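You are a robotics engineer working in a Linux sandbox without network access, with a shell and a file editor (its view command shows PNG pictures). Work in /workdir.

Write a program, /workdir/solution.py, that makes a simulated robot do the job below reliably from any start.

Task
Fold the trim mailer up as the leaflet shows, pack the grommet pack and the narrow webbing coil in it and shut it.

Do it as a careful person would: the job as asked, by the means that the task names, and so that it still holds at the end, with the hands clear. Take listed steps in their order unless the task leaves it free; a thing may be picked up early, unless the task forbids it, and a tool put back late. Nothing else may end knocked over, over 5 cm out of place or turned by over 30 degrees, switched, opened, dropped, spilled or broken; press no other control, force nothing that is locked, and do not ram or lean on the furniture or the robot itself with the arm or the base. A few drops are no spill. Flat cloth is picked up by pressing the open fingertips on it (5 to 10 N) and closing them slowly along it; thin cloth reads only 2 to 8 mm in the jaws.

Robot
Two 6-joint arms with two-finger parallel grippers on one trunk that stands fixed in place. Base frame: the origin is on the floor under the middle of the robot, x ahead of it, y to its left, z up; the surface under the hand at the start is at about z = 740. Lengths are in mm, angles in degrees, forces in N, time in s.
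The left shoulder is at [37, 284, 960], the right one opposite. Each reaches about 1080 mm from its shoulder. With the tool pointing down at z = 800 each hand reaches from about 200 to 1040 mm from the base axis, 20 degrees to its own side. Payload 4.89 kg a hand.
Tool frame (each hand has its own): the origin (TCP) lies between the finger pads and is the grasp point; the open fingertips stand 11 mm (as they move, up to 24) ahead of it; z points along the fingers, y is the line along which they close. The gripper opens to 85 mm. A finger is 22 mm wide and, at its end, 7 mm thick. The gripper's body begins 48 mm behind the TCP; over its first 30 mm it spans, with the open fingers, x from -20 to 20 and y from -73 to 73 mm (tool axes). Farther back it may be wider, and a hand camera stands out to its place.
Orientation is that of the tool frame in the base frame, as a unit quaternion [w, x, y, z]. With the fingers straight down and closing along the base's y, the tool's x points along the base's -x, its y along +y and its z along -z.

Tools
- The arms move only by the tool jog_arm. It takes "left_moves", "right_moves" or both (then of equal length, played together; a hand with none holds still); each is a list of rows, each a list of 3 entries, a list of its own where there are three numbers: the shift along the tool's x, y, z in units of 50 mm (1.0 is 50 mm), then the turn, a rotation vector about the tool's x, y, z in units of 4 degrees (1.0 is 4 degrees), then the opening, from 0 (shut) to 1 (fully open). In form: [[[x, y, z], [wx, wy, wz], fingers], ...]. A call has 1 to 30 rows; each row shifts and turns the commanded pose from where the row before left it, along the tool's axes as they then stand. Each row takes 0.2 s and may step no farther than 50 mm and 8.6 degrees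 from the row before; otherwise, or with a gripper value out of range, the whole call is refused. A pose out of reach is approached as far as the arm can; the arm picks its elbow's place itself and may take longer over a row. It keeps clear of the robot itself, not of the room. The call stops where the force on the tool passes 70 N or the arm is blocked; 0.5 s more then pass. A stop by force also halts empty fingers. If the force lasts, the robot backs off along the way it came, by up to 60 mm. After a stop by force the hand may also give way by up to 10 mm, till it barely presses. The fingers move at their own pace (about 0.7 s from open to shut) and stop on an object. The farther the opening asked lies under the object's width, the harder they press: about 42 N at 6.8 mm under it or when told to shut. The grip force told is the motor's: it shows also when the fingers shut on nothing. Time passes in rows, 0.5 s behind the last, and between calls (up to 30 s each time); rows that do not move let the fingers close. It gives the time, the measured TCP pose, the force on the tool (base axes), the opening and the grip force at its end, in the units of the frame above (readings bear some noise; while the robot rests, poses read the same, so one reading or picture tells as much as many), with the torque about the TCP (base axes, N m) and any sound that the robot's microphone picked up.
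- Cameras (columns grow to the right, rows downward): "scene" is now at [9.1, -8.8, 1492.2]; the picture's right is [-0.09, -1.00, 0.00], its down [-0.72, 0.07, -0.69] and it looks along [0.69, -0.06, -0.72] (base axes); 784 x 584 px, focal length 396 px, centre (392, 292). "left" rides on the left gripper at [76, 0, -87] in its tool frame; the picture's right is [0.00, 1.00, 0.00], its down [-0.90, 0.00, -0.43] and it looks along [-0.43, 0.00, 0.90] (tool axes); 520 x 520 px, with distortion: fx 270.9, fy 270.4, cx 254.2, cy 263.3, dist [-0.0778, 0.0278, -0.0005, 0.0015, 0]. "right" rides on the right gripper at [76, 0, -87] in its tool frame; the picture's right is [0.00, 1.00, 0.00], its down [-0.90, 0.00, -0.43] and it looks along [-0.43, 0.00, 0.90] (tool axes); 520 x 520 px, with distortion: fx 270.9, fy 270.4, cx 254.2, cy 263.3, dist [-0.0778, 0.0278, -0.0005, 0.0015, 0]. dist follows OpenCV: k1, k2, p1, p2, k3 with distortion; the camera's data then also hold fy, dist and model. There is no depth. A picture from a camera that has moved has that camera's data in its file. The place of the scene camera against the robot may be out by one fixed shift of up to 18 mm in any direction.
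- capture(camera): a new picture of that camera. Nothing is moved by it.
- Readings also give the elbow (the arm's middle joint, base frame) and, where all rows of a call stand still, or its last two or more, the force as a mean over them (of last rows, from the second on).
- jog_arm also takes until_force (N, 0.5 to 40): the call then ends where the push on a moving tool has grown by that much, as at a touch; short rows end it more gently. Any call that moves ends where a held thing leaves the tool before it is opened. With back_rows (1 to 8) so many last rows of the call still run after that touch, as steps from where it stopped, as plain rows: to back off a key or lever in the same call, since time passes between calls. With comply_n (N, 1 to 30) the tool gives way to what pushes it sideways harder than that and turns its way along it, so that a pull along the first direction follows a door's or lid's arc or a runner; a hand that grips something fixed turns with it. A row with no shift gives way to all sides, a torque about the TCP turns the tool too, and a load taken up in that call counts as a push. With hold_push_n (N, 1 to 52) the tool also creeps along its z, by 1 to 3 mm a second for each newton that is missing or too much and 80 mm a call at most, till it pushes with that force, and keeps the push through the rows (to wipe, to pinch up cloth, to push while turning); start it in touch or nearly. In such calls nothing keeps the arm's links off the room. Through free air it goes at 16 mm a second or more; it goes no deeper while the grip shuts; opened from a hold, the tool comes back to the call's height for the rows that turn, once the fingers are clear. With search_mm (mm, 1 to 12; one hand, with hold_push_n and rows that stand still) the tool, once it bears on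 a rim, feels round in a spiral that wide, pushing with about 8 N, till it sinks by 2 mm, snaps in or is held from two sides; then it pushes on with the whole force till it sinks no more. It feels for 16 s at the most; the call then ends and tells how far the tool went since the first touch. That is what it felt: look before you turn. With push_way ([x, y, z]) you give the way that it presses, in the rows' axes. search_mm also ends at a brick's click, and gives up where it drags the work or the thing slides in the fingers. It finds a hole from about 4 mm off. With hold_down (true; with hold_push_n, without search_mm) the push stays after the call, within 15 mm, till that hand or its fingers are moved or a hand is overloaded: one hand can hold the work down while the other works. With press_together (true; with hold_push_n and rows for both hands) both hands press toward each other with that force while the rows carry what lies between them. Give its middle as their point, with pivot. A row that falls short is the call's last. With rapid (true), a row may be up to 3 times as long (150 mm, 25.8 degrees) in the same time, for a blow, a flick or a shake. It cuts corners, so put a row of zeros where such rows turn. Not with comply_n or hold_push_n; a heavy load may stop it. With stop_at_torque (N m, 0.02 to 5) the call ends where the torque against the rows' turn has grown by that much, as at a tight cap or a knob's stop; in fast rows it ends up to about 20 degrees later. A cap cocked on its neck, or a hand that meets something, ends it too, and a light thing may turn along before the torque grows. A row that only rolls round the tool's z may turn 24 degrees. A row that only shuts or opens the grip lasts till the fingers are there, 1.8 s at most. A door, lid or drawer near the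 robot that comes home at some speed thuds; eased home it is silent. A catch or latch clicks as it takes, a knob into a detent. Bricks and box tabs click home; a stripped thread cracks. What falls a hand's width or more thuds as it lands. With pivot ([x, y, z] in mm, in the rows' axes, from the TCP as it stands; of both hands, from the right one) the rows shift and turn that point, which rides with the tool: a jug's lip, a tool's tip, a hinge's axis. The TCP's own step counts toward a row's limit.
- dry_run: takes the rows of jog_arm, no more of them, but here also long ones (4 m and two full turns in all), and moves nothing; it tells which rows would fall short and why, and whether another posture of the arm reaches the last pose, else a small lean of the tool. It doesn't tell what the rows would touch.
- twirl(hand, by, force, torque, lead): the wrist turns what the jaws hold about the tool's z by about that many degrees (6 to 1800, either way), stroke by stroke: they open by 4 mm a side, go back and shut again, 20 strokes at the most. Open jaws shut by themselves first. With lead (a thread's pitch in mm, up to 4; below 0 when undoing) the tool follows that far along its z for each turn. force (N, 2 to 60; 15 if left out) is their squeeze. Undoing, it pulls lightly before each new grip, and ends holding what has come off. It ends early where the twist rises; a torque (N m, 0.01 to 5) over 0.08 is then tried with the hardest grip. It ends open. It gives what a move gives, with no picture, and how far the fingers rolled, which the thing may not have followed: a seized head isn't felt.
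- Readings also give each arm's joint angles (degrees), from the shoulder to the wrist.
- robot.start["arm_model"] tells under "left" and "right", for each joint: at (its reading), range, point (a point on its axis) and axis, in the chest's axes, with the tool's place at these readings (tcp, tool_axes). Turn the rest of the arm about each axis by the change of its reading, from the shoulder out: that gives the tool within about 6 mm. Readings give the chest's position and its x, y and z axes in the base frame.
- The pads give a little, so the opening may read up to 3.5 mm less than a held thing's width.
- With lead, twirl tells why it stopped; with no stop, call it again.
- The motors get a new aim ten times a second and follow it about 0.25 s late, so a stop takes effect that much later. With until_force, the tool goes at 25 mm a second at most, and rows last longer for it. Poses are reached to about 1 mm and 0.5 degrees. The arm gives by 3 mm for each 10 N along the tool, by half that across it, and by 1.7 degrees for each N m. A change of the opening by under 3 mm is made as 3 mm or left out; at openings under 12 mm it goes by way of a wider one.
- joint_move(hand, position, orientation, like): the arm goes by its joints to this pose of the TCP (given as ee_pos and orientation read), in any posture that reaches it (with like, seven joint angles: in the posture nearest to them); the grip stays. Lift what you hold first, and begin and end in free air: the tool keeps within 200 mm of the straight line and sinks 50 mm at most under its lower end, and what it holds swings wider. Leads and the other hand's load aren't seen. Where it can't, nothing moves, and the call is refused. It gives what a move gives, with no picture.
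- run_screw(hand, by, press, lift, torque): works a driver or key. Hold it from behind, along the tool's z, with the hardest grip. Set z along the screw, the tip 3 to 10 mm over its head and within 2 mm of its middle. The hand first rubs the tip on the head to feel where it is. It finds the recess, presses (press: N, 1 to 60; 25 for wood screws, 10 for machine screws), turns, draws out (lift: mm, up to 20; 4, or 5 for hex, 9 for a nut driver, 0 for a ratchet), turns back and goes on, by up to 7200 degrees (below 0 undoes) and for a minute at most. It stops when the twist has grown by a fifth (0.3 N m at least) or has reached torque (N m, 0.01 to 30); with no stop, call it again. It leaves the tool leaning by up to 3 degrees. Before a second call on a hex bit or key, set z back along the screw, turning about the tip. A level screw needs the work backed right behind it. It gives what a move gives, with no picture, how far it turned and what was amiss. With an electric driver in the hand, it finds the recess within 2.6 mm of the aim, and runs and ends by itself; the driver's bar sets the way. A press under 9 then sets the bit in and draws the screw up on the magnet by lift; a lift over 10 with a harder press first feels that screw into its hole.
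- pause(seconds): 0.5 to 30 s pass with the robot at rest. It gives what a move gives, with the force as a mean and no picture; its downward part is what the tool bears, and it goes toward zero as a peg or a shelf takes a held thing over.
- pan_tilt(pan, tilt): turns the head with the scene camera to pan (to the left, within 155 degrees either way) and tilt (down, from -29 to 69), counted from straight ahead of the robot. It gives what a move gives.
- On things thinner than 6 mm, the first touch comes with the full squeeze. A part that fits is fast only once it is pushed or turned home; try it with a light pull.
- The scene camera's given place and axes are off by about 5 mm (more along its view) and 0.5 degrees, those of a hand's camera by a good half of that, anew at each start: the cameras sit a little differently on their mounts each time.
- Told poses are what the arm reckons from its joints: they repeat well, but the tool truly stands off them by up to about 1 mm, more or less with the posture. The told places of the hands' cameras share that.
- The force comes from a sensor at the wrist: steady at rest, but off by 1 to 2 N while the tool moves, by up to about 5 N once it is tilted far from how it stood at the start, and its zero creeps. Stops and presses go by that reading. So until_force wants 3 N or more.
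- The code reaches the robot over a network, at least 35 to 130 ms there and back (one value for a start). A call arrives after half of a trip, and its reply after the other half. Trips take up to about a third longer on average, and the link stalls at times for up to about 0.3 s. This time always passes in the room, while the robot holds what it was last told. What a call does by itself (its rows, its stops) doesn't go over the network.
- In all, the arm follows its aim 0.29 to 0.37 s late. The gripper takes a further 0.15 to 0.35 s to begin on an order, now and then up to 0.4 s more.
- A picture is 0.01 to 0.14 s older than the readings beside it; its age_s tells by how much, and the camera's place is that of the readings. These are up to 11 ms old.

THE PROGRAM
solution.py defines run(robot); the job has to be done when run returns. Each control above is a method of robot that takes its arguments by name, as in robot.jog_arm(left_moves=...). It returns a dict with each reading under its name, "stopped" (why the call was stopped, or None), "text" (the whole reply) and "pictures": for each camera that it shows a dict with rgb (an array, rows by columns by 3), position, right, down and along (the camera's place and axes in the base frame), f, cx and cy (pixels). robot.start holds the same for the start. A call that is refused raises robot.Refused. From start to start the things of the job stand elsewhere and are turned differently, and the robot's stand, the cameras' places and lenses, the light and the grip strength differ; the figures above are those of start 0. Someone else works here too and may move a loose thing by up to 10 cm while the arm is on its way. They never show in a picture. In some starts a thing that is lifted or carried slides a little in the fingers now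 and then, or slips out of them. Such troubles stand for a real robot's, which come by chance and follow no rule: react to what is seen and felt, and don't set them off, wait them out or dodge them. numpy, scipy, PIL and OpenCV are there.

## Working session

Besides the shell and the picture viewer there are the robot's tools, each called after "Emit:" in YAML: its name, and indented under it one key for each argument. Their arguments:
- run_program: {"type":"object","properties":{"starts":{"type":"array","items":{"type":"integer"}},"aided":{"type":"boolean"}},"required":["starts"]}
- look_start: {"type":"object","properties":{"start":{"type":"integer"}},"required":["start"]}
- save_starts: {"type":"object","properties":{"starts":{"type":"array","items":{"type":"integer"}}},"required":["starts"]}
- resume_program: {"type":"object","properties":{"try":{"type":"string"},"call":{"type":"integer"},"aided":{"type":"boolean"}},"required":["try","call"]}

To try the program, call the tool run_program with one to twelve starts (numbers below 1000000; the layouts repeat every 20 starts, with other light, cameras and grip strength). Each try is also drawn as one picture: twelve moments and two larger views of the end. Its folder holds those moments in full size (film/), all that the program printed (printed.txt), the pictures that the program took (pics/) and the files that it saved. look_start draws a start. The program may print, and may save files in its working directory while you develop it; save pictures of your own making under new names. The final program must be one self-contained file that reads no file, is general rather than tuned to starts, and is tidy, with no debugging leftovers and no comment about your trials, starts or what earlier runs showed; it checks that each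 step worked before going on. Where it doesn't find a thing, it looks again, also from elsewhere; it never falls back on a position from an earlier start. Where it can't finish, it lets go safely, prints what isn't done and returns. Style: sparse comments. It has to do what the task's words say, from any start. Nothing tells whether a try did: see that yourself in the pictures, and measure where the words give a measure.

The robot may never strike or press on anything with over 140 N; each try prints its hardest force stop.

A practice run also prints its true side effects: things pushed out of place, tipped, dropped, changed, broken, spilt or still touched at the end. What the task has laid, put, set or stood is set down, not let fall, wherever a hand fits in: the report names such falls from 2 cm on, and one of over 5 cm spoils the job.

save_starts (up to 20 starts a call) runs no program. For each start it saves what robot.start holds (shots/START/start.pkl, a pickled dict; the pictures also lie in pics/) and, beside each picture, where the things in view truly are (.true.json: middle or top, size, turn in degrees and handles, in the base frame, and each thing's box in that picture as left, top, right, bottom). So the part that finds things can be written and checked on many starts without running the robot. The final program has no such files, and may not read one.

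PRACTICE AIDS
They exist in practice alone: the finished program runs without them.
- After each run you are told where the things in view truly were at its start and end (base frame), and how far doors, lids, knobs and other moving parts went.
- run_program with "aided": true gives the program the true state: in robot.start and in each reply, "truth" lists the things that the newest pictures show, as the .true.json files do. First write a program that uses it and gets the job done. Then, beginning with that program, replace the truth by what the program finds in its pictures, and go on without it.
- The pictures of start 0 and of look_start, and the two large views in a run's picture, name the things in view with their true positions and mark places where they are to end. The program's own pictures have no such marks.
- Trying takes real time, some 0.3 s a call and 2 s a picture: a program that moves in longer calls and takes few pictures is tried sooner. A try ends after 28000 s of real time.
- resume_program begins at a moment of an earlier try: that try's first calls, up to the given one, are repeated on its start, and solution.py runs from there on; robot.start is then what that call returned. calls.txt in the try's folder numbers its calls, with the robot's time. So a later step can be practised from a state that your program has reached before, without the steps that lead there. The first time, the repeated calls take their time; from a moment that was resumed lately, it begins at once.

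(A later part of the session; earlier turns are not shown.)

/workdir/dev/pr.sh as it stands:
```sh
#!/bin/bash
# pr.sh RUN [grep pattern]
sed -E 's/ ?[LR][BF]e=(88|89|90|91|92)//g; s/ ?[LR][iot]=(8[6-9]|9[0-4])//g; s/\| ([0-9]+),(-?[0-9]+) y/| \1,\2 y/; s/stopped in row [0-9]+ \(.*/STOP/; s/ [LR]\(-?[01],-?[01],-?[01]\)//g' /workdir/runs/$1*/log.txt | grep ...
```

```bash
cd /workdir; ls runs/049_start207 runs/049_start207/pics | head -30; sed -n 1,200p runs/049_start207/calls.txt | cut -c1-220 | awk 'NR>25 && NR<55'; dev/pr.sh 049_start206 | head -40
```

```text
runs/049_start207:
calls.txt
film
film.png
loc034.pkl
loc080.pkl
loc106.pkl
loc131.pkl
loc158.pkl
log.txt
pics
printed.txt
solution.py

runs/049_start207/pics:
000_left.json
000_left.png
000_right.json
000_right.png
000_scene.json
000_scene.png
003_scene.json
003_scene.png
005_left.json
005_left.png
006_right.json
006_right.png
009_left.json
009_left.png
010_right.json
26 35.1 s capture
27 38.0 s jog_arm
28 38.1 s capture
29 39.3 s jog_arm
30 41.0 s jog_arm
31 42.2 s jog_arm
32 43.2 s jog_arm
33 44.6 s jog_arm
34 47.8 s jog_arm
35 49.9 s jog_arm
36 51.9 s jog_arm
37 52.9 s jog_arm
38 54.0 s jog_arm
39 55.2 s jog_arm
40 56.4 s jog_arm
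41 57.6 s jog_arm
42 58.8 s jog_arm
43 60.0 s jog_arm
44 61.4 s jog_arm
45 64.1 s jog_arm
46 65.6 s jog_arm
47 66.6 s jog_arm
48 70.1 s jog_arm
49 71.2 s jog_arm
50 72.6 s jog_arm
51 74.6 s jog_arm
52 76.6 s jog_arm
53 80.3 s jog_arm
54 80.5 s capture
 11.3 surveyed [683.3  57.2 740. ] -95.5 969 0.1 |  g725,-352,748 n827,286,748 | 683,57 y-96 |   
STATE job.box = Frame([683.3, 57.2, 740.0], -95.50); job.bench = Frame([552.8, 0.0, 740.0], -89.65); job.level = {} ; job.rig.mounts.update({'left': vec(*[3.19, -2.27, 1.03, -0.39, 0.29, 0.0
 27.8 surveyed [653.3  29.1 739.9] -94.7 766 0.0 |  g725,-352,748 n827,286,748 | 653,29 y-95 |   
 40.0 surveyed [636.    3.6 739.9] -90.7 764 0.0 |  g725,-352,748 n827,286,748 | 636,3 y-91 |   
 43.0 fit [635.4   3.8] -90.7 {} 285 [0.0, 0.0] |  | 636,3 y-91 |   
 43.0 DONE line the blank up |  g725,-352,748 n827,286,748 | 636,3 y-91 |   
 46.1 hover 0.0 |  | 636,3 y-91 |   
 52.0 held [0.2 0.2 1.3] |  | 636,3 y-91 | L(-1,-3,33) [ 10.6 -39.6  11.7]  
 58.7 edge [ 1.1 -0.3 -0.4] |  | 636,3 y-91 | L(-0,-3,34) [101.7 179.8   7.3]  STOP
 59.6 pry 0 1.7 1.2 |  | 636,3 y-91 | L(-1,-3,33) R(2,3,0) [101.5 179.5   7.4]  
 60.6 pry 2 2.9 3.2 |  | 636,3 y-91 | L(-0,-3,33) R(2,5,-1) [101.3 178.8  12.2]  
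 61.7 pry 4 3.3 5.7 | B=2 lid=2 Rlidwg=2 | 636,3 y-91 | L(-0,-3,34) R(2,7,-1) [101.4 178.2  18.8]  
 62.7 pry 8 3.3 6.8 | B=5 lid=4 Rlidwg=3 | 636,3 y-91 | L(-1,-3,33) R(2,5,-2) [101.2 177.2  27.7]  
 63.8 pry 13 3.8 5.0 | B=8 lid=7 Rlidwg=5 | 636,3 y-91 | L(-1,-3,33) R(3,6,-1) [101.2 174.5  40.7]  
 64.8 pry 20 3.7 6.5 | B=12 lid=11 Rlidwg=5 | 636,3 y-91 | L(-1,-3,33) R(2,5,-1) [101.4 169.1  58. ]  
 65.9 pry 30 4.0 4.6 | B=19 lid=14 Rlidwg=6 | 636,3 y-91 | L(-1,-3,33) R(1,5,0) [101.2 158.2  80.7]  
 67.1 pry 45 3.6 4.7 | B=33 lid=15 Rlidwg=7 | 636,3 y-91 | L(-1,-2,33) R(2,5,3) [101.3 135.4 111.5]  
 69.6 pried | B=10 | 636,3 y-91 | L(-1,-3,34)   
 73.6 swung 60 | B=53 lid=10 Rlidwg=4 | 636,3 y-91 | L(-1,-2,33) R(-0,1,-2) [112.8 100.4 132.6]  
 77.1 swung 136 | B=131 lid=8 Rlidwg=4 | 636,3 y-91 | L(-1,-3,33) [113.2 -63.7 107.5]  
 80.5 swung 60 | B=62 Rlidwg=2 | 636,3 y-91 | L(-1,-3,34) R(-1,-2,-1) [112.9  97.7 125.9]  
 85.1 behind | B=62 Rlidwg=2 | 636,3 y-91 | L(-1,-3,31) [71.2 98.3 24. ]  
 97.3 waited | B=141 RBe=-13 | 636,3 y-91 | L(-0,-3,31) R(1,6,5) [72.4 24.8 36. ]  
107.0 fit [635.4   3.8] -90.9 {'back': 81, 'lid': 3} 187 [0.0, 0.0] |  | 636,3 y-91 |   
107.0 DONE raise the back wall |  g725,-352,748 n827,286,748 | 636,3 y-91 |   
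109.5 hover 0.0 | B=82 | 636,3 y-91 |   
115.9 held [ 0.5 -0.5  0.1] | B=82 | 637,3 y-91 | L(-3,-4,32) [-44.6  13.9   3.8]  
126.3 swung 136 | B=82 F=131 | 637,2 y-91 | L(-3,-3,31) R(-1,-2,4) [34.9 -9.9 45.7]  
127.5 swung 146 | B=82 F=138 LFe=-6 RFe=-6 | 637,2 y-91 | L(-3,-4,32) R(1,-6,7) [34.8 -7.1 41.5]  
136.1 waited | B=82 F=139 LFe=-8 RFe=-8 | 638,2 y-91 | L(-3,-3,31) R(1,-5,6)   
139.5 swung 70 | B=82 F=82 | 638,2 y-91 | L(-3,-3,32) [ 35.1 -56.2  52.2]  
143.8 fit [637.5   1.8] -90.7 {'back': 81, 'front': 77} 255 [0.0] | B=82 F=82 | 638,2 y-91 | L(-3,-3,32)   
143.8 DONE raise the front wall | B=82 F=82 g725,-352,748 n827,286,748 | 638,2 y-91 | L(-3,-3,32)   
153.7 ear | B=76 F=82 RBe=153 | 638,2 y-91 | L(-2,-2,31) [58.  32.9 17.4]  
157.5 fit [637.5   2.5] -90.7 {'back': 77, 'front': 77} 250 [0.0] | B=76 F=82 RBe=87 | 638,2 y-91 | L(-2,-2,31)   
157.5 relief ('back ear', 1) 0.92 | B=76 F=82 RBe=87 | 638,2 y-91 | L(-2,-2,31)   
157.5 DONE fold the right back ear | B=76 F=82 RBe=87 g725,-352,748 | 638,2 y-91 | L(-2,-2,31)   
167.0 ear | B=76 F=78 RBe=87 RFe=158 | 638,2 y-91 | L(-2,-2,30) [ 58.3 -32.9  19.2]  
170.5 fit [637.5   1.9] -90.7 {'back': 77, 'front': 77} 245 [0.0] | B=76 F=77 RBe=87 | 638,2 y-91 | L(-1,-1,32)   
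170.5 relief ('front ear', 1) 0.81 | B=76 F=77 RBe=87 | 638,2 y-91 | L(-1,-1,32)   
```

```bash
cd /workdir; sed -n 274,300p src/b_sight.py; sed -n 1,12p src/f_pack.py
```

```text
    return vec(us[row], vs[col]) if share > .45 else None


def find_bench_edge(view, blank):
    """The near edge of the bench top, as a frame on it with v pointing inward."""
    xs, ys, z = np.arange(380., 760.), np.arange(-400., 401., 6.), blank.origin[2]
    blue = view.chart(view.blue, xs, ys, z)
    hidden = cv2.dilate(view.paint(card_solids(blank, {})) | view.dark, np.ones((9, 9), np.uint8))
    other = (1 - blue) * view.chart(1 - hidden, xs, ys, z)
    before, after = cv2.blur(other, (1, 21))[:-22], cv2.blur(blue, (1, 21))[22:]
    rows = np.argmax(before + after, 0)
    sure = (before + after).max(0) > 1.8
    x, y = xs[rows[sure] + 11], ys[sure]
    if len(x) < 15:
        return None
    near = np.percentile(x, 30)
    line = least_squares(lambda p: p[0] + p[1] * y - x, [near, 0.], loss='cauchy', f_scale=2.)
    if (np.abs(line.fun) < 4).sum() < 15:
        return None
    return Frame([line.x[0], 0, z], -90 - np.degrees(np.arctan(line.x[1])))

    # ------------------------------------------------------------ the articles

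    def spot(self, article):
        """Finds an article roughly: from the head, and failing that from the hands."""
        rig = self.rig
        for spread in (0, 450, 260, 380):
            views = []
            if spread:
                self.unpin()
                rig.travel({side: [self.bench.pose((side * spread, 260 - spread / 2, 300),
                                                   leaning(side, 20, -60, 0), OPEN)] for side in SIDES})
```

```bash
cd /workdir; for r in 201 ; do echo == $r; dev/pr.sh 049_start$r | sed -n '/DONE fold the left front ear/,$p' | head -64; done; echo == 206; dev/pr.sh 049_start206 | sed -n '/DONE fold the left front ear/,/DONE roll the right/p'
```

```text
== 201
217.5 DONE fold the left front ear | B=74 F=77 g828,-299,748 n876,176,748 | 586,2 y-90 | R(3,-4,33)   
238.8 fit [583.   2.] -90.8 {'back': 82, 'front': 85} 67 [0.0] | B=83 F=83 | 586,2 y-90 | R(3,-2,32)   
238.8 DONE square the walls | B=83 F=83 g828,-299,748 n876,176,748 | 586,2 y-90 | R(3,-2,32)   
245.6 side 92 | B=83 F=83 | 587,2 y-90 | L(-2,-0,-1) R(2,-3,32) [-102.6  -45.8   41.1]  
257.2 roll 100 | B=83 F=83 LBe=97 LFe=97 Li=14 Lt=82 | 587,2 y-90 | L(-0,1,3) R(2,-2,32) [-73.2  -5.3  41. ]  
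260.6 roll 150 | B=83 F=83 LBe=94 LFe=94 Li=66 Lt=85 | 587,2 y-90 | L(-1,0,2) R(2,-2,33) [-81.5  -5.8  27.8]  
265.8 rock -3 9.6 0 | B=84 F=84 Li=112 Lt=68 | 587,2 y-90 | L(-3,-1,-1) R(3,-2,32) [-89.7  -5.5  25. ]  
266.7 rock -6 10.8 0 | B=84 F=84 Li=109 Lt=71 | 587,2 y-90 | L(-7,1,0) R(4,-2,32) [-90.2  -5.6  24.9]  
267.6 rock -9 13.2 0 | B=84 F=84 Li=102 Lt=79 | 587,2 y-90 | L(-11,-0,3) R(4,-2,33) [-91.   -5.6  24.3]  
268.5 rock -12 14.4 2 | B=84 F=84 Li=100 Lt=80 | 587,2 y-90 | L(-17,-2,4) R(5,-2,32) [-91.8  -5.5  24.4] ['heard: click, click'] 
276.0 top | B=83 F=83 Li=67 Lo=51 Lt=51 | 587,2 y-90 | R(3,-2,32) [-87.7  -4.8  64.3]  STOP
279.2 seated 2 | B=84 F=83 Li=71 Lo=53 Lt=48 | 587,2 y-90 | L(2,-2,29) R(2,0,31) [-86.2  -4.9  62.6]  
287.2 fit [591.    4.5] -92.0 {'lid': -6} 56 [3.1, 14.8] | Li=64 Lo=52 Lt=48 | 587,2 y-90 |   
287.2 fit [587.4   0.4] -90.7 {'lid': -6, ('outer', -1): 51, ('top', -1): 60, ('inner', -1): 51} 150 [0.3, 0.0] | Li=64 Lo=52 Lt=48 | 587,2 y-90 |   
287.2 fit [587.5   0.4] -90.8 {'lid': -6, ('outer', -1): 51, ('top', -1): 59, ('inner', -1): 53} 150 [0.3, 0.0] | Li=64 Lo=52 Lt=48 | 587,2 y-90 |   
287.2 fit [594.1   5.8] -93.1 {'lid': -6, ('outer', -1): 57, ('top', -1): 84, ('inner', -1): 68} 113 [1.9, 3.2] | Li=64 Lo=52 Lt=48 | 587,2 y-90 |   
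291.9 hover 0.3 | B=83 F=83 Li=64 Lt=48 | 587,2 y-90 |   
298.6 held [0.4 0.  1.1] | B=83 F=83 Li=64 Lo=52 | 587,2 y-90 | R(5,-6,33) [ 4.4 11.3  7.4]  
303.1 roll 100 | B=83 F=83 Li=63 Lt=48 | 587,2 y-90 | L(-3,1,0) R(5,-6,33) [-73.5  -4.1  40. ]  
306.5 roll 150 | B=83 F=83 LBe=93 LFe=93 Lt=66 | 588,2 y-90 | L(-4,-1,-1) R(5,-6,32) [-82.   -4.5  25.2]  
resumed after STOP
313.0 rock -3 9.6 2 | B=82 F=82 Li=114 Lt=66 | 588,2 y-90 | L(-9,1,-1) R(7,-6,34) [-91.4  -4.9  24. ]  
313.9 rock -6 10.8 2 | B=83 F=82 Li=110 Lt=70 | 588,2 y-90 | L(-11,-0,-2) R(6,-5,33) [-91.9  -4.8  23.7]  
314.8 rock -9 13.2 2 | B=83 F=83 Li=106 Lt=75 | 588,2 y-90 | L(-18,-1,-2) R(7,-5,33) [-92.3  -4.8  23.1]  
315.7 rock -12 15.6 2 | B=83 F=83 Li=104 Lt=76 | 588,1 y-90 | L(-24,-0,-1) R(8,-4,33) [-93.4  -4.2  22.4]  
322.9 rock -3 9.6 2 | B=83 F=83 Li=114 Lt=65 | 588,1 y-90 | L(-7,-1,1) R(8,-4,32) [-90.8  -4.6  23.9]  
323.9 rock -6 10.8 2 | B=83 F=83 Li=111 Lt=69 | 588,1 y-90 | L(-12,-2,-1) R(8,-3,32) [-91.   -4.5  23.5]  
324.8 rock -9 12.9 2 | B=83 F=83 Li=104 Lt=76 | 588,1 y-90 | L(-16,-1,-2) R(8,-3,32) [-91.8  -4.6  23.2]  
325.8 rock -12 15.3 2 | B=83 F=83 Li=102 Lt=78 | 589,1 y-91 | L(-22,-3,0) R(9,-3,33) [-92.7  -4.1  22.8]  
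332.8 rock -3 9.6 2 | B=83 F=83 Li=116 Lt=64 | 589,1 y-90 | L(-7,-1,-2) R(9,-3,33) [-90.5  -5.   23.7]  
333.7 rock -6 10.8 2 | B=83 F=83 Li=112 Lt=68 | 589,1 y-91 | L(-10,-0,-2) R(9,-3,33) [-90.7  -4.8  23.4]  
334.6 rock -9 13.2 2 | B=83 F=83 Li=104 Lt=76 | 589,1 y-90 | L(-15,-0,-2) R(9,-3,33) [-91.7  -4.9  23. ]  
335.6 rock -12 15.6 2 | B=83 F=83 Li=102 Lt=78 | 589,1 y-90 | L(-22,-1,0) R(9,-2,32) [-92.7  -4.8  22.4]  
342.8 top | B=83 F=83 LBe=87 LFe=87 Li=70 Lo=52 Lt=48 | 589,1 y-90 | L(0,0,2) R(7,-2,32) [-87.9  -4.4  64.3]  STOP
346.8 seated 2 | B=84 F=84 LBe=94 LFe=93 Li=76 Lo=55 Lt=43 RBe=87 | 589,1 y-91 | L(3,-0,29) R(6,-1,31) [-84.9  -4.6  62.4]  
354.1 fit [590.6   1.8] -91.6 {'lid': -6} 71 [4.4, 17.6] | Li=71 Lo=52 Lt=43 RBe=87 | 588,1 y-91 |   
354.1 fit [588.8  -0. ] -91.1 {'lid': -6, ('outer', -1): 51, ('top', -1): 57, ('inner', -1): 57} 154 [0.1, 0.1] | Li=71 Lo=52 Lt=43 RBe=87 | 588,1 y-91 |   
354.1 fit [588.9  -0. ] -91.1 {'lid': -6, ('outer', -1): 51, ('top', -1): 57, ('inner', -1): 58} 154 [0.1, 0.0] | Li=71 Lo=52 Lt=43 RBe=87 | 588,1 y-91 |   
354.1 fit [588.9  -0. ] -91.1 {'lid': -6, ('outer', -1): 51, ('top', -1): 57, ('inner', -1): 58} 154 [0.1, 0.0] | Li=71 Lo=52 Lt=43 RBe=87 | 588,1 y-91 |   
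358.8 hover 0.3 | B=83 F=83 Li=71 Lt=43 RBe=87 | 588,1 y-91 |   
365.6 held [ 0.1 -0.2  1.1] | B=83 F=83 Li=70 Lo=52 RBe=87 | 589,2 y-91 | R(5,-6,32) [ 4.  11.5  7.4]  
369.4 roll 100 | B=82 F=83 Li=70 Lt=43 RBe=87 | 589,2 y-91 | L(-3,0,1) R(4,-6,32) [-73.5  -4.8  41. ]  
372.7 roll 150 | B=82 F=83 LBe=94 LFe=94 Lt=62 RBe=87 | 589,2 y-91 | L(-6,-2,-3) R(5,-6,32) [-82.4  -5.3  26.1]  
resumed after STOP
380.0 rock -3 9.6 2 | B=82 F=82 Li=116 Lt=64 RBe=87 | 590,1 y-91 | L(-10,-0,-1) R(5,-4,33) [-91.   -3.9  24.8]  
380.9 rock -6 11.1 2 | B=82 F=82 Li=112 Lt=68 RBe=87 | 590,1 y-91 | L(-12,-2,2) R(6,-4,33) [-91.5  -4.   24.6]  
381.8 rock -9 12.9 2 | B=82 F=83 Li=108 Lt=72 RBe=87 | 590,1 y-91 | L(-20,-1,0) R(6,-4,32) [-92.4  -3.8  24.5]  
382.7 rock -12 14.4 2 | B=83 F=83 Li=106 Lt=74 RBe=87 | 590,1 y-91 | L(-22,-1,1) R(9,-4,32) [-93.2  -3.8  24.4]  
389.7 rock -3 9.6 2 | B=82 F=83 Li=116 Lt=64 RBe=87 | 590,1 y-91 | L(-8,-4,0) R(8,-3,32) [-90.7  -4.9  24.1]  
390.7 rock -6 10.8 2 | B=83 F=83 Li=112 Lt=68 RBe=87 | 590,1 y-91 | L(-12,-3,0) R(8,-3,32) [-91.3  -4.8  23.9]  
391.6 rock -9 13.2 2 | B=83 F=83 Li=106 Lt=74 RBe=87 | 590,1 y-91 | L(-15,-2,-2) R(8,-3,32) [-92.3  -4.7  23.8]  
392.5 rock -12 15.3 2 | B=83 F=83 Li=104 Lt=76 RBe=87 | 590,1 y-91 | L(-25,-3,1) R(9,-3,33) [-92.9  -4.7  22.9]  
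398.8 rock -3 9.6 2 | B=83 F=83 Li=116 Lt=64 RBe=87 | 590,0 y-91 | L(-7,-3,1) R(8,-4,32) [-90.5  -4.5  24. ]  
399.7 rock -6 11.1 2 | B=83 F=83 Li=111 Lt=69 RBe=87 | 590,0 y-91 | L(-12,-2,-3) R(8,-3,32) [-91.1  -4.4  23.7]  
400.7 rock -9 13.2 2 | B=83 F=83 Li=104 Lt=76 RBe=87 | 591,0 y-91 | L(-15,-2,-2) R(9,-3,32) [-91.9  -4.3  23.2]  
401.6 rock -12 15.6 2 | B=83 F=83 Li=103 Lt=78 RBe=87 | 591,0 y-91 | L(-22,-4,-1) R(8,-3,32) [-92.7  -4.2  22.6]  
409.5 top | B=83 F=83 LBe=87 LFe=86 Li=71 Lo=51 Lt=47 RBe=87 | 591,1 y-91 | R(7,-2,32) [-87.8  -4.9  64.6]  STOP
413.6 seated 2 | B=84 F=84 Li=77 Lo=55 Lt=42 RBe=87 | 591,1 y-91 | L(3,-1,29) R(6,-1,31) [-85.   -4.9  62.4]  
420.9 fit [592.6   1.7] -92.0 {'lid': -6} 74 [4.1, 16.8] | Li=71 Lo=52 Lt=42 RBe=87 | 590,1 y-91 |   
420.9 fit [590.6  -0.6] -91.3 {'lid': -6, ('outer', -1): 51, ('top', -1): 56, ('inner', -1): 58} 155 [0.1, 0.1] | Li=71 Lo=52 Lt=42 RBe=87 | 590,1 y-91 |   
420.9 fit [590.6  -0.6] -91.3 {'lid': -6, ('outer', -1): 51, ('top', -1): 56, ('inner', -1): 58} 156 [0.1, 0.1] | Li=71 Lo=52 Lt=42 RBe=87 | 590,1 y-91 |   
420.9 fit [590.6  -0.6] -91.3 {'lid': -6, ('outer', -1): 51, ('top', -1): 56, ('inner', -1): 58} 156 [0.1, 0.1] | Li=71 Lo=52 Lt=42 RBe=87 | 590,1 y-91 |   
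426.0 hover 0.3 | B=83 F=83 Li=71 Lt=42 RBe=87 | 590,1 y-91 |   
433.0 held [0.2 0.4 1.7] | B=82 F=83 Li=71 Lo=52 RBe=87 | 591,1 y-91 | R(3,-6,31) [ 3.6 11.7  7.6]  
== 206
221.8 DONE fold the left front ear | B=74 F=77 RBe=87 g725,-352,748 n827,286,748 | 589,4 y-88 | R(4,-4,32)   
242.8 fit [586.5   5.4] -88.8 {'back': 81, 'front': 85} 69 [0.0] | B=82 F=82 RBe=87 | 589,4 y-88 | R(3,-3,32)   
242.8 DONE square the walls | B=82 F=82 RBe=87 g725,-352,748 n827,286,748 | 589,4 y-88 | R(3,-3,32)   
250.0 side 92 | B=82 F=82 RBe=87 | 589,4 y-88 | L(-2,1,0) R(3,-3,31) [-103.   -46.5   41.3]  
260.4 roll 100 | B=82 F=82 LBe=93 LFe=93 Li=22 Lt=78 RBe=87 | 589,4 y-88 | L(-1,2,3) R(2,-2,31) [-72.8  -4.6  39.6]  
263.6 roll 150 | B=84 F=84 Li=62 RBe=87 | 589,4 y-88 | L(1,-3,2) R(2,-2,32) [-81.1  -4.3  26.6]  
267.1 rock 1 9.2 0 | B=84 F=84 Li=111 Lt=69 RBe=87 | 589,4 y-88 | L(1,-0,4) R(2,-2,31) [-88.5  -4.3  24.9]  
268.8 rock -3 10.0 0 | B=84 F=84 Li=109 Lt=71 RBe=87 | 589,4 y-88 | L(1,-1,4) R(2,-2,31) [-88.5  -4.   24.6]  
269.6 rock -6 11.6 0 | B=84 F=84 Li=105 Lt=75 RBe=87 | 589,4 y-88 | L(-3,-1,2) R(2,-3,32) [-89.3  -4.   24.5]  
270.5 rock -9 13.2 2 | B=84 F=84 Li=101 Lt=79 RBe=87 | 589,4 y-88 | L(-7,-0,5) R(3,-2,31) [-90.   -4.2  24.3] ['heard: click, click'] 
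277.8 top | B=88 F=88 Li=100 Lt=79 RBe=87 | 589,4 y-88 | R(2,-2,32) [-86.9  -5.6  62.1]  STOP
281.6 seated 2 | B=88 F=88 RBe=87 | 589,4 y-88 | L(-1,-1,29) R(2,-1,30) [-85.6  -5.3  59.9]  
288.6 fit [588.8   4.7] -88.4 {'lid': 1} 167 [0.0, 0.2] | RBe=87 | 589,4 y-88 |   
288.6 DONE roll the left wall | RBe=87 g725,-352,748 n827,286,748 | 589,4 y-88 |   
291.7 hover 0.2 | B=88 F=88 RBe=87 | 589,4 y-88 |   
299.0 held [ 1.2 -0.4  0.5] | B=88 F=88 RBe=87 | 590,4 y-88 | L(-3,-6,32) [-3.9 10.8  7.2]  
304.9 side 92 | B=88 F=88 | 591,4 y-88 | L(-2,-4,32) R(5,-1,-2) [104.3 -46.2  41.4]  
315.2 roll 100 | B=88 F=88 Ri=12 | 591,4 y-88 | L(-3,-3,32) R(0,-1,2) [72.9 -4.6 40. ]  
319.2 roll 150 | B=88 F=88 Ri=48 Rt=98 | 591,4 y-88 | L(-2,-2,32) [81.5 -4.9 28.6]  
resumed after STOP
325.1 rock 1 17.6 2 | B=88 F=88 Rt=79 | 591,4 y-88 | L(-3,-3,32) R(8,-3,3) [86.7 -5.4 24.9]  
325.9 rock 4 14.8 2 | B=88 F=88 Ri=97 Rt=75 | 591,4 y-88 | L(-3,-3,32) R(4,-3,2) [88.6 -5.3 25.1]  
327.6 rock 7 12.4 2 | B=88 F=88 Ri=104 Rt=70 | 591,4 y-88 | L(-2,-2,31) R(-1,-3,3) [89.7 -5.  25.4]  
328.5 rock 10 13.6 2 | B=88 F=88 Ri=104 Rt=70 | 591,4 y-88 | L(-2,-3,32) R(-11,0,2) [89.2 -5.  25.4]  
331.0 rock -3 10.4 2 | B=88 F=88 Ri=106 Rt=74 | 591,4 y-88 | L(-3,-2,32) R(7,-2,2) [91.2 -5.  24.6]  
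331.8 rock -6 12.0 4 | B=88 F=88 Ri=101 Rt=80 | 591,4 y-88 | L(-3,-2,32) R(13,-3,4) [92.2 -4.9 24.3] ['heard: click, click'] 
339.1 top | B=89 F=89 Ri=100 Rt=80 | 591,4 y-88 | L(-2,-2,32) [88.1 -4.1 62. ]  STOP
343.1 seated 4 | B=89 F=89 Rt=95 | 591,4 y-88 | L(-2,-1,31) R(1,-2,29) [87.7 -4.2 59.8]  
350.9 fit [591.2   4.4] -88.1 {'lid': 3} 150 [0.0, 0.2] | | 591,4 y-88 |   
350.9 DONE roll the right wall | g725,-352,748 n827,286,748 | 591,4 y-88 |   
```

```bash
cd /workdir; for r in 203 204 ; do echo == $r; dev/pr.sh 049_start$r | sed -n '/DONE fold the left front ear/,$p' | grep -v ' fit ' | head -34; done; dev/pr.sh 049_start202 | head; grep -n -E '^[0-9]+ 26[0-9]\.' runs/049_start201/calls.txt
```

```text
== 203
224.3 DONE fold the left front ear | B=75 F=78 g851,-490,748 n878,192,748 | 590,1 y-89 | R(2,-5,33)   
247.2 DONE square the walls | B=83 F=83 g851,-490,748 n878,192,748 | 591,1 y-89 | R(2,-3,31)   
254.7 side 92 | B=83 F=83 | 591,1 y-89 | L(-2,1,-2) R(2,-4,32) [-104.5  -46.2   40.5]  
265.4 roll 100 | B=83 F=83 Li=15 Lt=82 | 591,1 y-89 | L(0,1,2) R(2,-3,32) [-72.8  -4.7  40.7]  
268.7 roll 150 | B=84 F=84 Li=60 | 591,1 y-89 | L(1,0,2) R(2,-3,32) [-81.3  -4.6  27.2]  
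274.1 rock -3 9.7 0 | B=84 F=84 Li=112 Lt=68 | 591,1 y-89 | L(2,4,3) R(3,-3,32) [-88.8  -4.5  25.3]  
275.2 rock -6 10.3 0 | B=84 F=84 Li=110 Lt=70 | 591,1 y-89 | L(-0,-0,2) R(2,-3,32) [-89.2  -4.5  25.3]  
276.2 rock -9 12.0 0 | B=84 F=84 Li=105 Lt=75 | 591,1 y-89 | L(-4,-0,5) R(2,-3,32) [-90.2  -4.3  25.1]  
277.2 rock -12 14.0 2 | B=84 F=84 Li=100 Lt=80 | 591,1 y-89 | L(-9,2,3) R(3,-3,32) [-91.1  -4.3  24.9] ['heard: click, click'] 
284.8 top | B=85 F=85 Li=109 Lt=69 | 591,1 y-89 | R(2,-3,32) [-87.7  -4.3  63.5]  STOP
289.1 seated 2 | B=84 F=84 Li=109 Lt=70 | 591,1 y-89 | L(-0,-0,30) R(2,-2,31) [-87.3  -4.2  62.4]  
302.2 hover 0.0 | B=83 F=83 LBe=87 LFe=87 Li=64 Lt=50 | 591,0 y-89 |   
309.3 held [-0.8  1.5  1.2] | B=83 F=83 LBe=87 LFe=87 Li=64 Lo=52 Lt=50 | 591,0 y-89 | R(6,-7,32) [ 3.3 12.1  7. ]  
313.2 roll 100 | B=82 F=83 Li=64 Lt=50 | 591,0 y-89 | L(-2,0,-0) R(5,-7,32) [-73.9  -4.7  39.7]  
resumed after STOP
318.0 roll 150 | B=82 F=83 Li=84 Lt=68 | 591,0 y-89 | L(-4,2,-4) R(5,-7,33) [-82.   -4.6  26.2]  
resumed after STOP
Trying to roll the left wall: STOP
336.7 hover 0.4 | B=82 F=83 LBe=86 Li=65 Lt=50 | 592,1 y-90 |   
343.9 held [-1.9  1.5  1.2] | B=82 F=83 LBe=86 Li=65 Lo=52 Lt=50 | 592,1 y-90 | R(3,-5,32) [ 3.7 12.2  7.1]  
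348.5 roll 100 | B=82 F=83 Li=65 Lt=50 | 593,1 y-90 | L(-2,1,-0) R(3,-5,32) [-72.9  -5.2  40.3]  
351.9 roll 150 | B=82 F=83 LBe=93 LFe=94 Li=85 Lt=66 | 593,1 y-90 | L(-3,-1,-2) R(2,-4,32) [-81.3  -5.   26.2]  
resumed after STOP
358.2 rock -3 9.7 2 | B=82 F=83 Li=114 Lt=66 | 593,0 y-90 | L(-3,3,-2) R(5,-3,32) [-89.8  -4.5  25. ]  
359.2 rock -6 10.3 2 | B=82 F=83 Li=112 Lt=67 | 593,0 y-90 | L(-9,0,1) R(6,-3,32) [-90.2  -4.3  25. ]  
360.2 rock -9 12.0 2 | B=82 F=83 Li=109 Lt=72 | 593,0 y-90 | L(-13,1,2) R(7,-3,33) [-91.   -4.   24.6]  
361.1 rock -12 14.0 2 | B=82 F=83 Li=106 Lt=74 | 593,0 y-90 | L(-19,3,2) R(6,-2,32) [-91.9  -3.8  24.5]  
368.7 rock -3 9.2 2 | B=82 F=83 Li=114 Lt=66 | 594,0 y-90 | L(-1,2,-2) R(6,-2,32) [-89.   -4.4  24.2]  
369.7 rock -6 10.3 2 | B=82 F=83 Li=111 Lt=69 | 594,0 y-90 | L(-4,1,1) R(7,-3,33) [-89.5  -4.5  24.2]  
370.6 rock -9 12.0 2 | B=83 F=83 Li=107 Lt=73 | 594,0 y-90 | L(-12,3,-1) R(6,-1,32) [-90.5  -4.7  23.9]  
371.6 rock -12 14.0 2 | B=83 F=83 Li=104 Lt=77 | 594,0 y-90 | L(-14,-0,-0) R(7,-2,32) [-91.3  -4.5  23.7]  
379.8 rock -3 9.2 2 | B=83 F=83 Li=113 Lt=67 | 594,-1 y-90 | L(-2,2,-1) R(7,-2,32) [-88.5  -4.1  23.3]  
380.8 rock -6 10.3 2 | B=83 F=83 Li=110 Lt=70 | 594,-1 y-90 | L(-4,-1,-1) R(7,-1,32) [-89.2  -4.4  23.2]  
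381.7 rock -9 12.0 2 | B=83 F=83 Li=106 Lt=74 | 594,-1 y-90 | L(-9,-0,-0) R(6,-1,31) [-90.2  -4.4  23. ]  
== 204
309.0 DONE fold the left front ear | B=75 F=78 g925,-329,748 n741,373,748 | 591,0 y-89 | R(3,-4,32)   
330.2 DONE square the walls | B=83 F=82 g925,-329,748 n741,373,748 | 592,1 y-89 | R(2,-4,31)   
337.1 side 92 | B=83 F=82 | 592,1 y-89 | L(-2,-0,-0) R(1,-3,32) [-103.7  -46.4   41.3]  
347.9 roll 100 | B=83 F=83 Li=20 Lt=79 | 592,1 y-89 | L(-0,1,3) R(1,-3,32) [-72.7  -4.3  40.5]  
351.4 roll 150 | B=84 F=84 Li=60 | 592,1 y-89 | L(-0,-0,2) R(1,-2,31) [-81.5  -4.7  27.1]  
356.8 rock 1 12.7 0 | B=83 F=82 Li=105 Lt=70 | 592,1 y-89 | L(-5,1,5) R(1,-2,31) [-87.1  -4.2  24.8]  
358.3 rock 4 10.3 0 | B=83 F=83 Li=111 Lt=68 | 592,1 y-89 | L(4,3,1) R(1,-3,32) [-88.5  -4.4  24.6]  
360.2 rock -3 9.6 0 | B=83 F=83 Li=107 Lt=74 | 592,1 y-89 | L(0,3,1) R(1,-3,32) [-89.2  -4.4  24.3]  
361.1 rock -6 11.5 0 | B=83 F=83 Li=103 Lt=78 | 592,1 y-89 | L(-4,3,1) R(1,-3,31) [-90.   -4.4  24.2]  
362.1 rock -9 13.2 0 | B=83 F=83 Li=102 Lt=78 | 592,1 y-89 | L(-11,-1,4) R(1,-2,31) [-90.8  -4.6  23.9]  
363.0 rock -12 15.1 0 | B=83 F=83 Li=101 Lt=79 | 592,1 y-89 | L(-15,-2,6) R(1,-2,31) [-91.8  -4.4  23.8]  
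370.1 rock -3 9.6 0 | B=83 F=83 Li=112 Lt=68 | 592,1 y-89 | L(2,1,-1) R(1,-3,32) [-89.1  -4.4  23.4]  
371.0 rock -6 11.5 0 | B=83 F=83 Li=108 Lt=72 | 592,1 y-89 | L(-3,-2,2) R(1,-3,31) [-90.   -4.4  23.3]  
371.9 rock -9 13.2 0 | B=83 F=83 Li=105 Lt=76 | 592,1 y-89 | L(-8,-3,0) R(1,-2,31) [-91.   -4.6  23.1]  
372.9 rock -12 15.1 0 | B=83 F=83 Li=104 Lt=76 | 592,1 y-89 | L(-14,-1,2) R(1,-2,31) [-91.9  -4.5  22.9]  
379.9 rock -3 9.6 0 | B=83 F=83 Li=114 Lt=66 | 592,1 y-89 | R(1,-2,31) [-89.1  -4.7  23. ]  
380.9 rock -6 11.3 0 | B=83 F=83 Li=110 Lt=70 | 592,1 y-89 | L(0,-3,-0) R(1,-2,31) [-90.   -4.7  22.9]  
381.8 rock -9 13.2 0 | B=83 F=83 Li=106 Lt=74 | 592,1 y-89 | L(-7,-3,-1) R(2,-2,31) [-91.   -4.5  22.8]  
382.8 rock -12 15.1 0 | B=83 F=83 Li=105 Lt=75 | 592,1 y-89 | L(-13,-3,1) R(2,-2,31) [-91.8  -4.4  22.8]  
390.2 top | B=83 F=82 LFe=86 Li=68 Lo=51 Lt=49 | 592,1 y-89 | R(1,-2,31) [-88.2  -4.9  62.9]  STOP
394.4 seated 0 | B=84 F=83 Li=73 Lo=54 Lt=46 | 592,1 y-89 | L(1,-0,29) R(1,-0,32) [-85.8  -4.8  61.1]  
407.6 hover 0.0 | B=83 F=82 Li=69 Lt=46 | 592,1 y-89 |   
414.4 held [-0.2  0.1  0.2] | B=83 F=82 Li=69 Lo=52 Lt=46 | 593,1 y-89 | R(5,-6,32) [ 3.7 11.5  7.9]  
418.9 roll 100 | B=83 F=82 Li=69 Lt=46 | 593,1 y-89 | L(-2,-1,-0) R(5,-6,32) [-72.9  -4.9  40.6]  
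422.3 roll 150 | B=83 F=82 Li=85 Lt=65 | 593,1 y-89 | L(-5,-2,-1) R(4,-6,32) [-80.9  -4.7  26.8]  
resumed after STOP
428.8 rock -3 10.1 0 | B=82 F=82 Li=114 Lt=66 | 593,1 y-89 | L(-7,2,1) R(5,-6,33) [-90.6  -4.4  24.6]  
429.7 rock -6 11.5 0 | B=82 F=82 Li=110 Lt=70 | 593,1 y-89 | L(-10,1,1) R(5,-5,32) [-91.3  -4.4  24.4]  
430.7 rock -9 13.2 0 | B=82 F=82 Li=110 Lt=70 | 593,1 y-89 | L(-15,1,1) R(5,-5,32) [-92.4  -4.5  24.2]  
431.9 rock -12 15.1 0 | B=83 F=82 Li=109 Lt=71 | 593,1 y-89 | L(-21,0,3) R(5,-5,32) [-93.3  -4.4  24. ]  
438.8 rock -3 10.1 0 | B=82 F=82 Li=114 Lt=66 | 594,1 y-89 | L(-4,2,-1) R(5,-4,33) [-90.2  -4.8  23.9]  
439.8 rock -6 11.3 0 | B=83 F=82 Li=110 Lt=70 | 594,1 y-89 | L(-8,2,-1) R(4,-4,32) [-91.   -4.9  23.8]  
440.7 rock -9 13.2 0 | B=83 F=82 Li=109 Lt=71 | 594,1 y-89 | L(-15,-1,2) R(5,-3,32) [-91.9  -4.9  23.5]  
441.7 rock -12 15.1 0 | B=83 F=83 Li=108 Lt=72 | 594,1 y-89 | L(-22,0,3) R(5,-3,32) [-93.1  -4.9  23.2]  
 12.3 surveyed [ 691.3 -112.5  740. ] -114.1 873 20.1 |  g938,-340,748 n795,179,748 | 691,-113 y-114 |   
 27.0 surveyed [ 691.4 -112.4  740. ] -114.1 912 24.3 |  g938,-340,748 n795,179,748 | 691,-113 y-114 |   
 38.9 surveyed [ 691.7 -112.   740. ] -114.5 893 21.6 |  g938,-340,748 n795,179,748 | 691,-113 y-114 |   
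Trying to line the blank up: the blank was not seen clearly from above.
 54.6 surveyed [ 691.4 -112.4  740. ] -114.0 878 21.3 |  g938,-340,748 n795,179,748 | 691,-113 y-114 |   
 67.2 surveyed [ 691.4 -112.3  740. ] -114.1 914 22.1 |  g938,-340,748 n795,179,748 | 691,-113 y-114 |   
 78.8 surveyed [ 691.5 -112.   740. ] -114.5 882 20.0 |  g938,-340,748 n795,179,748 | 691,-113 y-114 |   
Trying to line the blank up: the blank was not seen clearly from above.
 94.5 surveyed [ 691.3 -112.4  740. ] -114.1 871 23.8 |  g938,-340,748 n795,179,748 | 691,-113 y-114 |   
107.2 surveyed [ 691.3 -112.2  740. ] -114.2 903 23.8 |  g938,-340,748 n795,179,748 | 691,-113 y-114 |   
139:139 260.6 s jog_arm
140:140 262.3 s jog_arm
141:141 263.9 s jog_arm
142:142 264.9 s jog_arm
143:143 265.8 s jog_arm
144:144 266.7 s jog_arm
145:145 267.6 s jog_arm
146:146 268.5 s jog_arm
```

```bash
cd /workdir; for r in 048_start108 048_start117 048_start119 046_start15; do echo == $r; sed -E 's/ ?[LR][BF]e=(88|89|90|91|92)//g; s/ ?[LR][iot]=(8[6-9]|9[0-4])//g; s/stopped in row [0-9]+ \(.*/STOP/' runs/$r/printed.txt | grep -E ' rock | top | seated|roll 150|resumed' | cut -c1-150; done
```

```text
== 048_start108
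280.8 roll 150 | B=84 F=84 Li=58 | 591,1 y-89 | L(-0,-1,4) R(1,-3,32) [-80.1  -4.2  28.7]  
286.3 rock 1 9.1 0 | B=83 F=84 Li=110 Lt=70 | 591,1 y-89 | L(-4,1,2) R(2,-3,32) [-88.6  -3.6  26.1]  
288.2 rock -3 9.5 0 | B=83 F=84 Li=108 Lt=72 | 591,1 y-89 | L(1,3,0) R(1,-3,32) [-88.7  -3.6  25.9]  
289.1 rock -6 10.6 0 | B=83 F=84 Li=105 Lt=75 | 591,1 y-89 | L(-3,0,7) R(2,-4,32) [-89.2  -3.6  25.8]  
290.1 rock -9 12.5 2 | B=83 F=84 Li=101 Lt=80 | 591,1 y-89 | L(-6,2,4) R(2,-3,32) [-89.9  -3.7  25.8] ['heard: click, click'] 
297.7 top | B=88 F=88 Li=102 Lt=77 | 591,1 y-89 | L(1,1,-1) R(1,-3,32) [-87.5  -5.1  62.6]  STOP
301.9 seated 2 | B=88 F=88 | 591,1 y-89 | L(-2,-1,29) R(1,-2,31) [-86.1  -4.7  60.4]  
339.5 roll 150 | B=88 F=88 Ri=50 Rt=99 | 592,0 y-88 | L(-1,-3,31) R(3,2,-0) [81.5 -4.8 27.4]  
resumed after STOP
346.8 rock 1 9.5 2 | B=88 F=88 Ri=109 Rt=71 | 593,1 y-88 | L(-3,-2,30) R(8,2,3) [90.4 -4.9 24.6]  
348.7 rock -3 9.9 2 | B=88 F=88 Ri=107 Rt=73 | 593,1 y-88 | L(-3,-2,30) R(5,1,3) [90.6 -4.9 24.4]  
349.6 rock -6 11.8 2 | B=88 F=88 Ri=102 Rt=78 | 593,1 y-88 | L(-3,-2,30) R(9,1,0) [91.3 -5.  24.4]  
350.6 rock -9 13.3 4 | B=88 F=88 Ri=100 Rt=80 | 593,1 y-88 | L(-3,-2,30) R(14,1,2) [92.2 -5.  24.3] ['heard: click, click'] 
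358.7 top | B=89 F=89 Ri=100 Rt=79 | 593,1 y-88 | L(-2,-3,33) R(-0,0,1) [88.3 -4.1 63.2]  STOP
362.9 seated 4 | B=89 F=89 | 593,1 y-88 | L(-1,-2,31) R(0,-1,30) [87.2 -4.2 60.9]  
== 048_start117
309.0 roll 150 | B=84 F=84 Li=59 | 592,5 y-88 | L(2,-1,-0) R(1,-2,31) [-80.5  -5.3  27.3]  
313.6 rock 1 9.2 0 | B=84 F=84 Li=110 Lt=70 | 592,5 y-88 | L(-3,2,2) R(1,-2,31) [-88.9  -4.7  25.2]  
315.5 rock -3 9.5 0 | B=84 F=84 Li=108 Lt=72 | 592,5 y-88 | L(1,3,-2) R(1,-2,32) [-88.9  -4.7  24.9]  
316.4 rock -6 11.2 0 | B=84 F=84 Li=104 Lt=76 | 592,5 y-88 | L(-1,1,0) R(1,-2,31) [-89.6  -4.7  24.8]  
317.3 rock -9 12.8 2 | B=84 F=84 Li=100 Lt=80 | 592,5 y-88 | L(-10,0,5) R(2,-2,32) [-90.6  -4.9  24.7] ['heard: click, click'] 
325.2 top | B=88 F=88 Li=102 Lt=77 | 592,5 y-88 | L(-0,0,1) R(1,-2,32) [-88.2  -4.6  62.1]  STOP
329.4 seated 2 | B=88 F=88 | 592,5 y-88 | L(-1,-1,30) R(1,-1,30) [-86.7  -4.5  60. ]  
367.4 roll 150 | B=88 F=88 Ri=48 Rt=99 | 594,4 y-88 | L(-2,-3,32) R(1,3,2) [81.4 -4.6 26.7]  
372.7 rock 1 16.7 2 | B=88 F=88 Rt=77 | 594,4 y-88 | L(-2,-3,32) R(7,3,5) [87.4 -4.7 26. ]  
374.3 rock 4 11.2 2 | B=88 F=88 Ri=107 Rt=70 | 594,4 y-88 | L(-2,-2,32) R(5,2,4) [90.3 -4.7 26.2]  
376.3 rock -3 10.1 2 | B=88 F=88 Ri=107 Rt=73 | 594,4 y-88 | L(-2,-3,32) R(4,2,4) [91.1 -4.4 25.8]  
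377.2 rock -6 11.2 2 | B=88 F=88 Ri=103 Rt=77 | 594,4 y-88 | L(-2,-2,32) R(9,3,4) [91.7 -4.4 25.6]  
378.2 rock -9 12.8 4 | B=88 F=88 Ri=100 Rt=80 | 594,4 y-88 | L(-3,-2,32) R(15,1,6) [92.7 -4.6 25.3] ['heard: click, click'] 
385.9 top | B=89 F=89 Ri=99 Rt=80 | 594,4 y-88 | L(-2,-2,32) R(0,0,0) [88.2 -4.6 62.4]  STOP
389.1 seated 4 | B=89 F=89 | 594,4 y-88 | L(-2,-1,31) R(1,-2,28) [87.  -4.4 60.2]  
== 048_start119
294.4 roll 150 | B=84 F=84 Li=60 | 590,0 y-90 | L(3,-1,1) R(0,-2,30) [-81.1  -5.7  27.5]  
299.1 rock -3 9.7 0 | B=84 F=84 Li=112 Lt=68 | 590,-1 y-90 | L(6,-1,2) R(2,-2,30) [-87.9  -5.4  24.5]  
300.0 rock -6 10.8 0 | B=84 F=84 Li=109 Lt=71 | 590,-1 y-90 | L(2,-5,4) R(2,-1,29) [-88.5  -5.3  24.4]  
300.8 rock -9 12.7 0 | B=84 F=84 Li=104 Lt=76 | 590,-1 y-90 | L(-5,-5,7) R(2,-2,30) [-89.6  -5.3  24.3]  
301.6 rock -12 14.4 2 | B=84 F=84 Li=100 Lt=80 | 590,-1 y-90 | L(-8,-2,5) R(2,-1,30) [-90.4  -5.3  24.2] ['heard: click, click'] 
308.2 top | B=88 F=88 Li=105 Lt=74 | 590,-1 y-90 | L(0,-1,0) R(1,-1,30) [-86.8  -5.4  62.7]  STOP
312.0 seated 2 | B=88 F=88 | 590,0 y-90 | L(-0,-1,30) R(1,0,28) [-85.9  -4.5  59.9]  
347.9 roll 150 | B=88 F=88 Ri=50 Rt=99 | 591,-1 y-90 | L(-3,-2,32) R(2,0,-1) [81.  -5.1 26.6]  
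resumed after STOP
352.7 rock 1 9.1 2 | B=88 F=88 Ri=110 Rt=70 | 591,-1 y-90 | L(-4,-2,32) R(8,-4,2) [89.5 -5.2 25.5]  
354.4 rock -3 10.1 2 | B=88 F=88 Ri=108 Rt=72 | 591,-1 y-90 | L(-4,-2,32) R(1,-3,2) [89.8 -5.  25.1]  
355.9 rock -6 11.2 2 | B=88 F=88 Ri=104 Rt=77 | 591,-1 y-90 | L(-4,-1,32) R(6,-6,2) [90.3 -4.8 24.8]  
356.7 rock -9 12.7 4 | B=88 F=88 Ri=101 Rt=80 | 591,-1 y-90 | L(-5,-2,32) R(13,-3,1) [91.3 -4.7 24.8] ['heard: click, click'] 
363.5 top | B=89 F=89 Ri=104 Rt=76 | 591,-1 y-90 | L(-3,-1,32) R(0,0,-0) [87.3 -5.5 62.7]  STOP
367.2 seated 4 | B=89 F=89 Rt=95 | 591,-1 y-90 | L(-3,-0,31) R(-1,-1,30) [86.8 -4.9 60.2]  
== 046_start15
333.5 roll 150 | B=84 F=84 Li=63 | 591,1 y-89 | L(0,0,2) R(1,-3,30) [-80.8  -4.4  27.1]  
338.8 rock 1 14.0 0 | B=83 F=82 Li=101 Lt=72 | 591,1 y-89 | L(-4,-0,3) R(1,-3,30) [-86.8  -4.6  24.6]  
340.6 rock 4 10.4 0 | B=83 F=82 Li=110 Lt=69 | 591,1 y-89 | L(-2,0,2) R(1,-2,30) [-88.4  -4.5  25. ]  
342.7 rock -3 10.0 0 | B=83 F=83 Li=106 Lt=74 | 591,2 y-89 | L(-1,-4,0) R(1,-3,30) [-89.   -4.5  24.5]  
343.6 rock -6 11.6 0 | B=83 F=83 Li=102 Lt=78 | 591,2 y-89 | L(-3,0,1) R(1,-3,30) [-89.9  -4.5  24.3]  
344.5 rock -9 13.6 2 | B=83 F=83 Li=101 Lt=79 | 591,2 y-89 | L(-9,-4,2) R(2,-3,30) [-90.4  -4.4  24.3] ['heard: click, click'] 
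351.4 top | B=88 F=88 Li=100 Lt=79 | 591,2 y-89 | L(0,-1,0) R(1,-2,30) [-87.9  -5.4  62.6]  STOP
355.4 seated 2 | B=88 F=88 | 591,2 y-89 | L(-0,-0,28) R(0,-1,29) [-86.6  -4.9  60.2]  
395.4 roll 150 | B=88 F=88 Ri=48 Rt=99 | 592,0 y-89 | L(-1,-2,33) R(-0,3,1) [81.6 -3.2 27.7]  
398.9 rock 1 19.6 2 | B=88 F=88 Ri=78 | 592,0 y-89 | L(-2,-2,32) R(8,3,5) [86.2 -3.1 25.9]  
400.5 rock 4 16.8 2 | B=88 F=88 Rt=79 | 592,0 y-89 | L(-2,-3,33) R(6,5,2) [87.5 -3.2 26.2]  
401.4 rock 7 14.8 2 | B=88 F=88 Ri=97 Rt=74 | 592,1 y-89 | L(-2,-2,32) R(5,3,2) [88.8 -3.  26.4]  
407.5 rock 1 10.4 2 | B=88 F=88 Ri=110 Rt=68 | 592,1 y-89 | L(-2,-1,32) R(12,1,2) [90.4 -3.2 23.9]  
409.4 rock -3 10.0 2 | B=88 F=88 Ri=108 Rt=72 | 592,1 y-89 | L(-2,-2,33) R(4,4,0) [91.  -3.2 23.7]  
410.3 rock -6 12.0 2 | B=88 F=88 Ri=102 Rt=79 | 593,1 y-89 | L(-3,-2,32) R(8,3,1) [91.6 -3.2 23.5]  
411.2 rock -9 13.6 4 | B=88 F=88 Ri=101 Rt=80 | 593,1 y-89 | L(-2,-2,32) R(15,1,3) [92.5 -3.1 23.6] ['heard: click, click'] 
418.8 top | B=89 F=89 Ri=100 Rt=80 | 593,1 y-89 | L(-2,-1,32) R(1,0,1) [88.1 -5.  62.3]  STOP
422.9 seated 4 | B=89 F=89 Rt=95 | 593,1 y-89 | L(-1,-0,31) R(-2,-0,29) [87.5 -4.6 60.2]  
```

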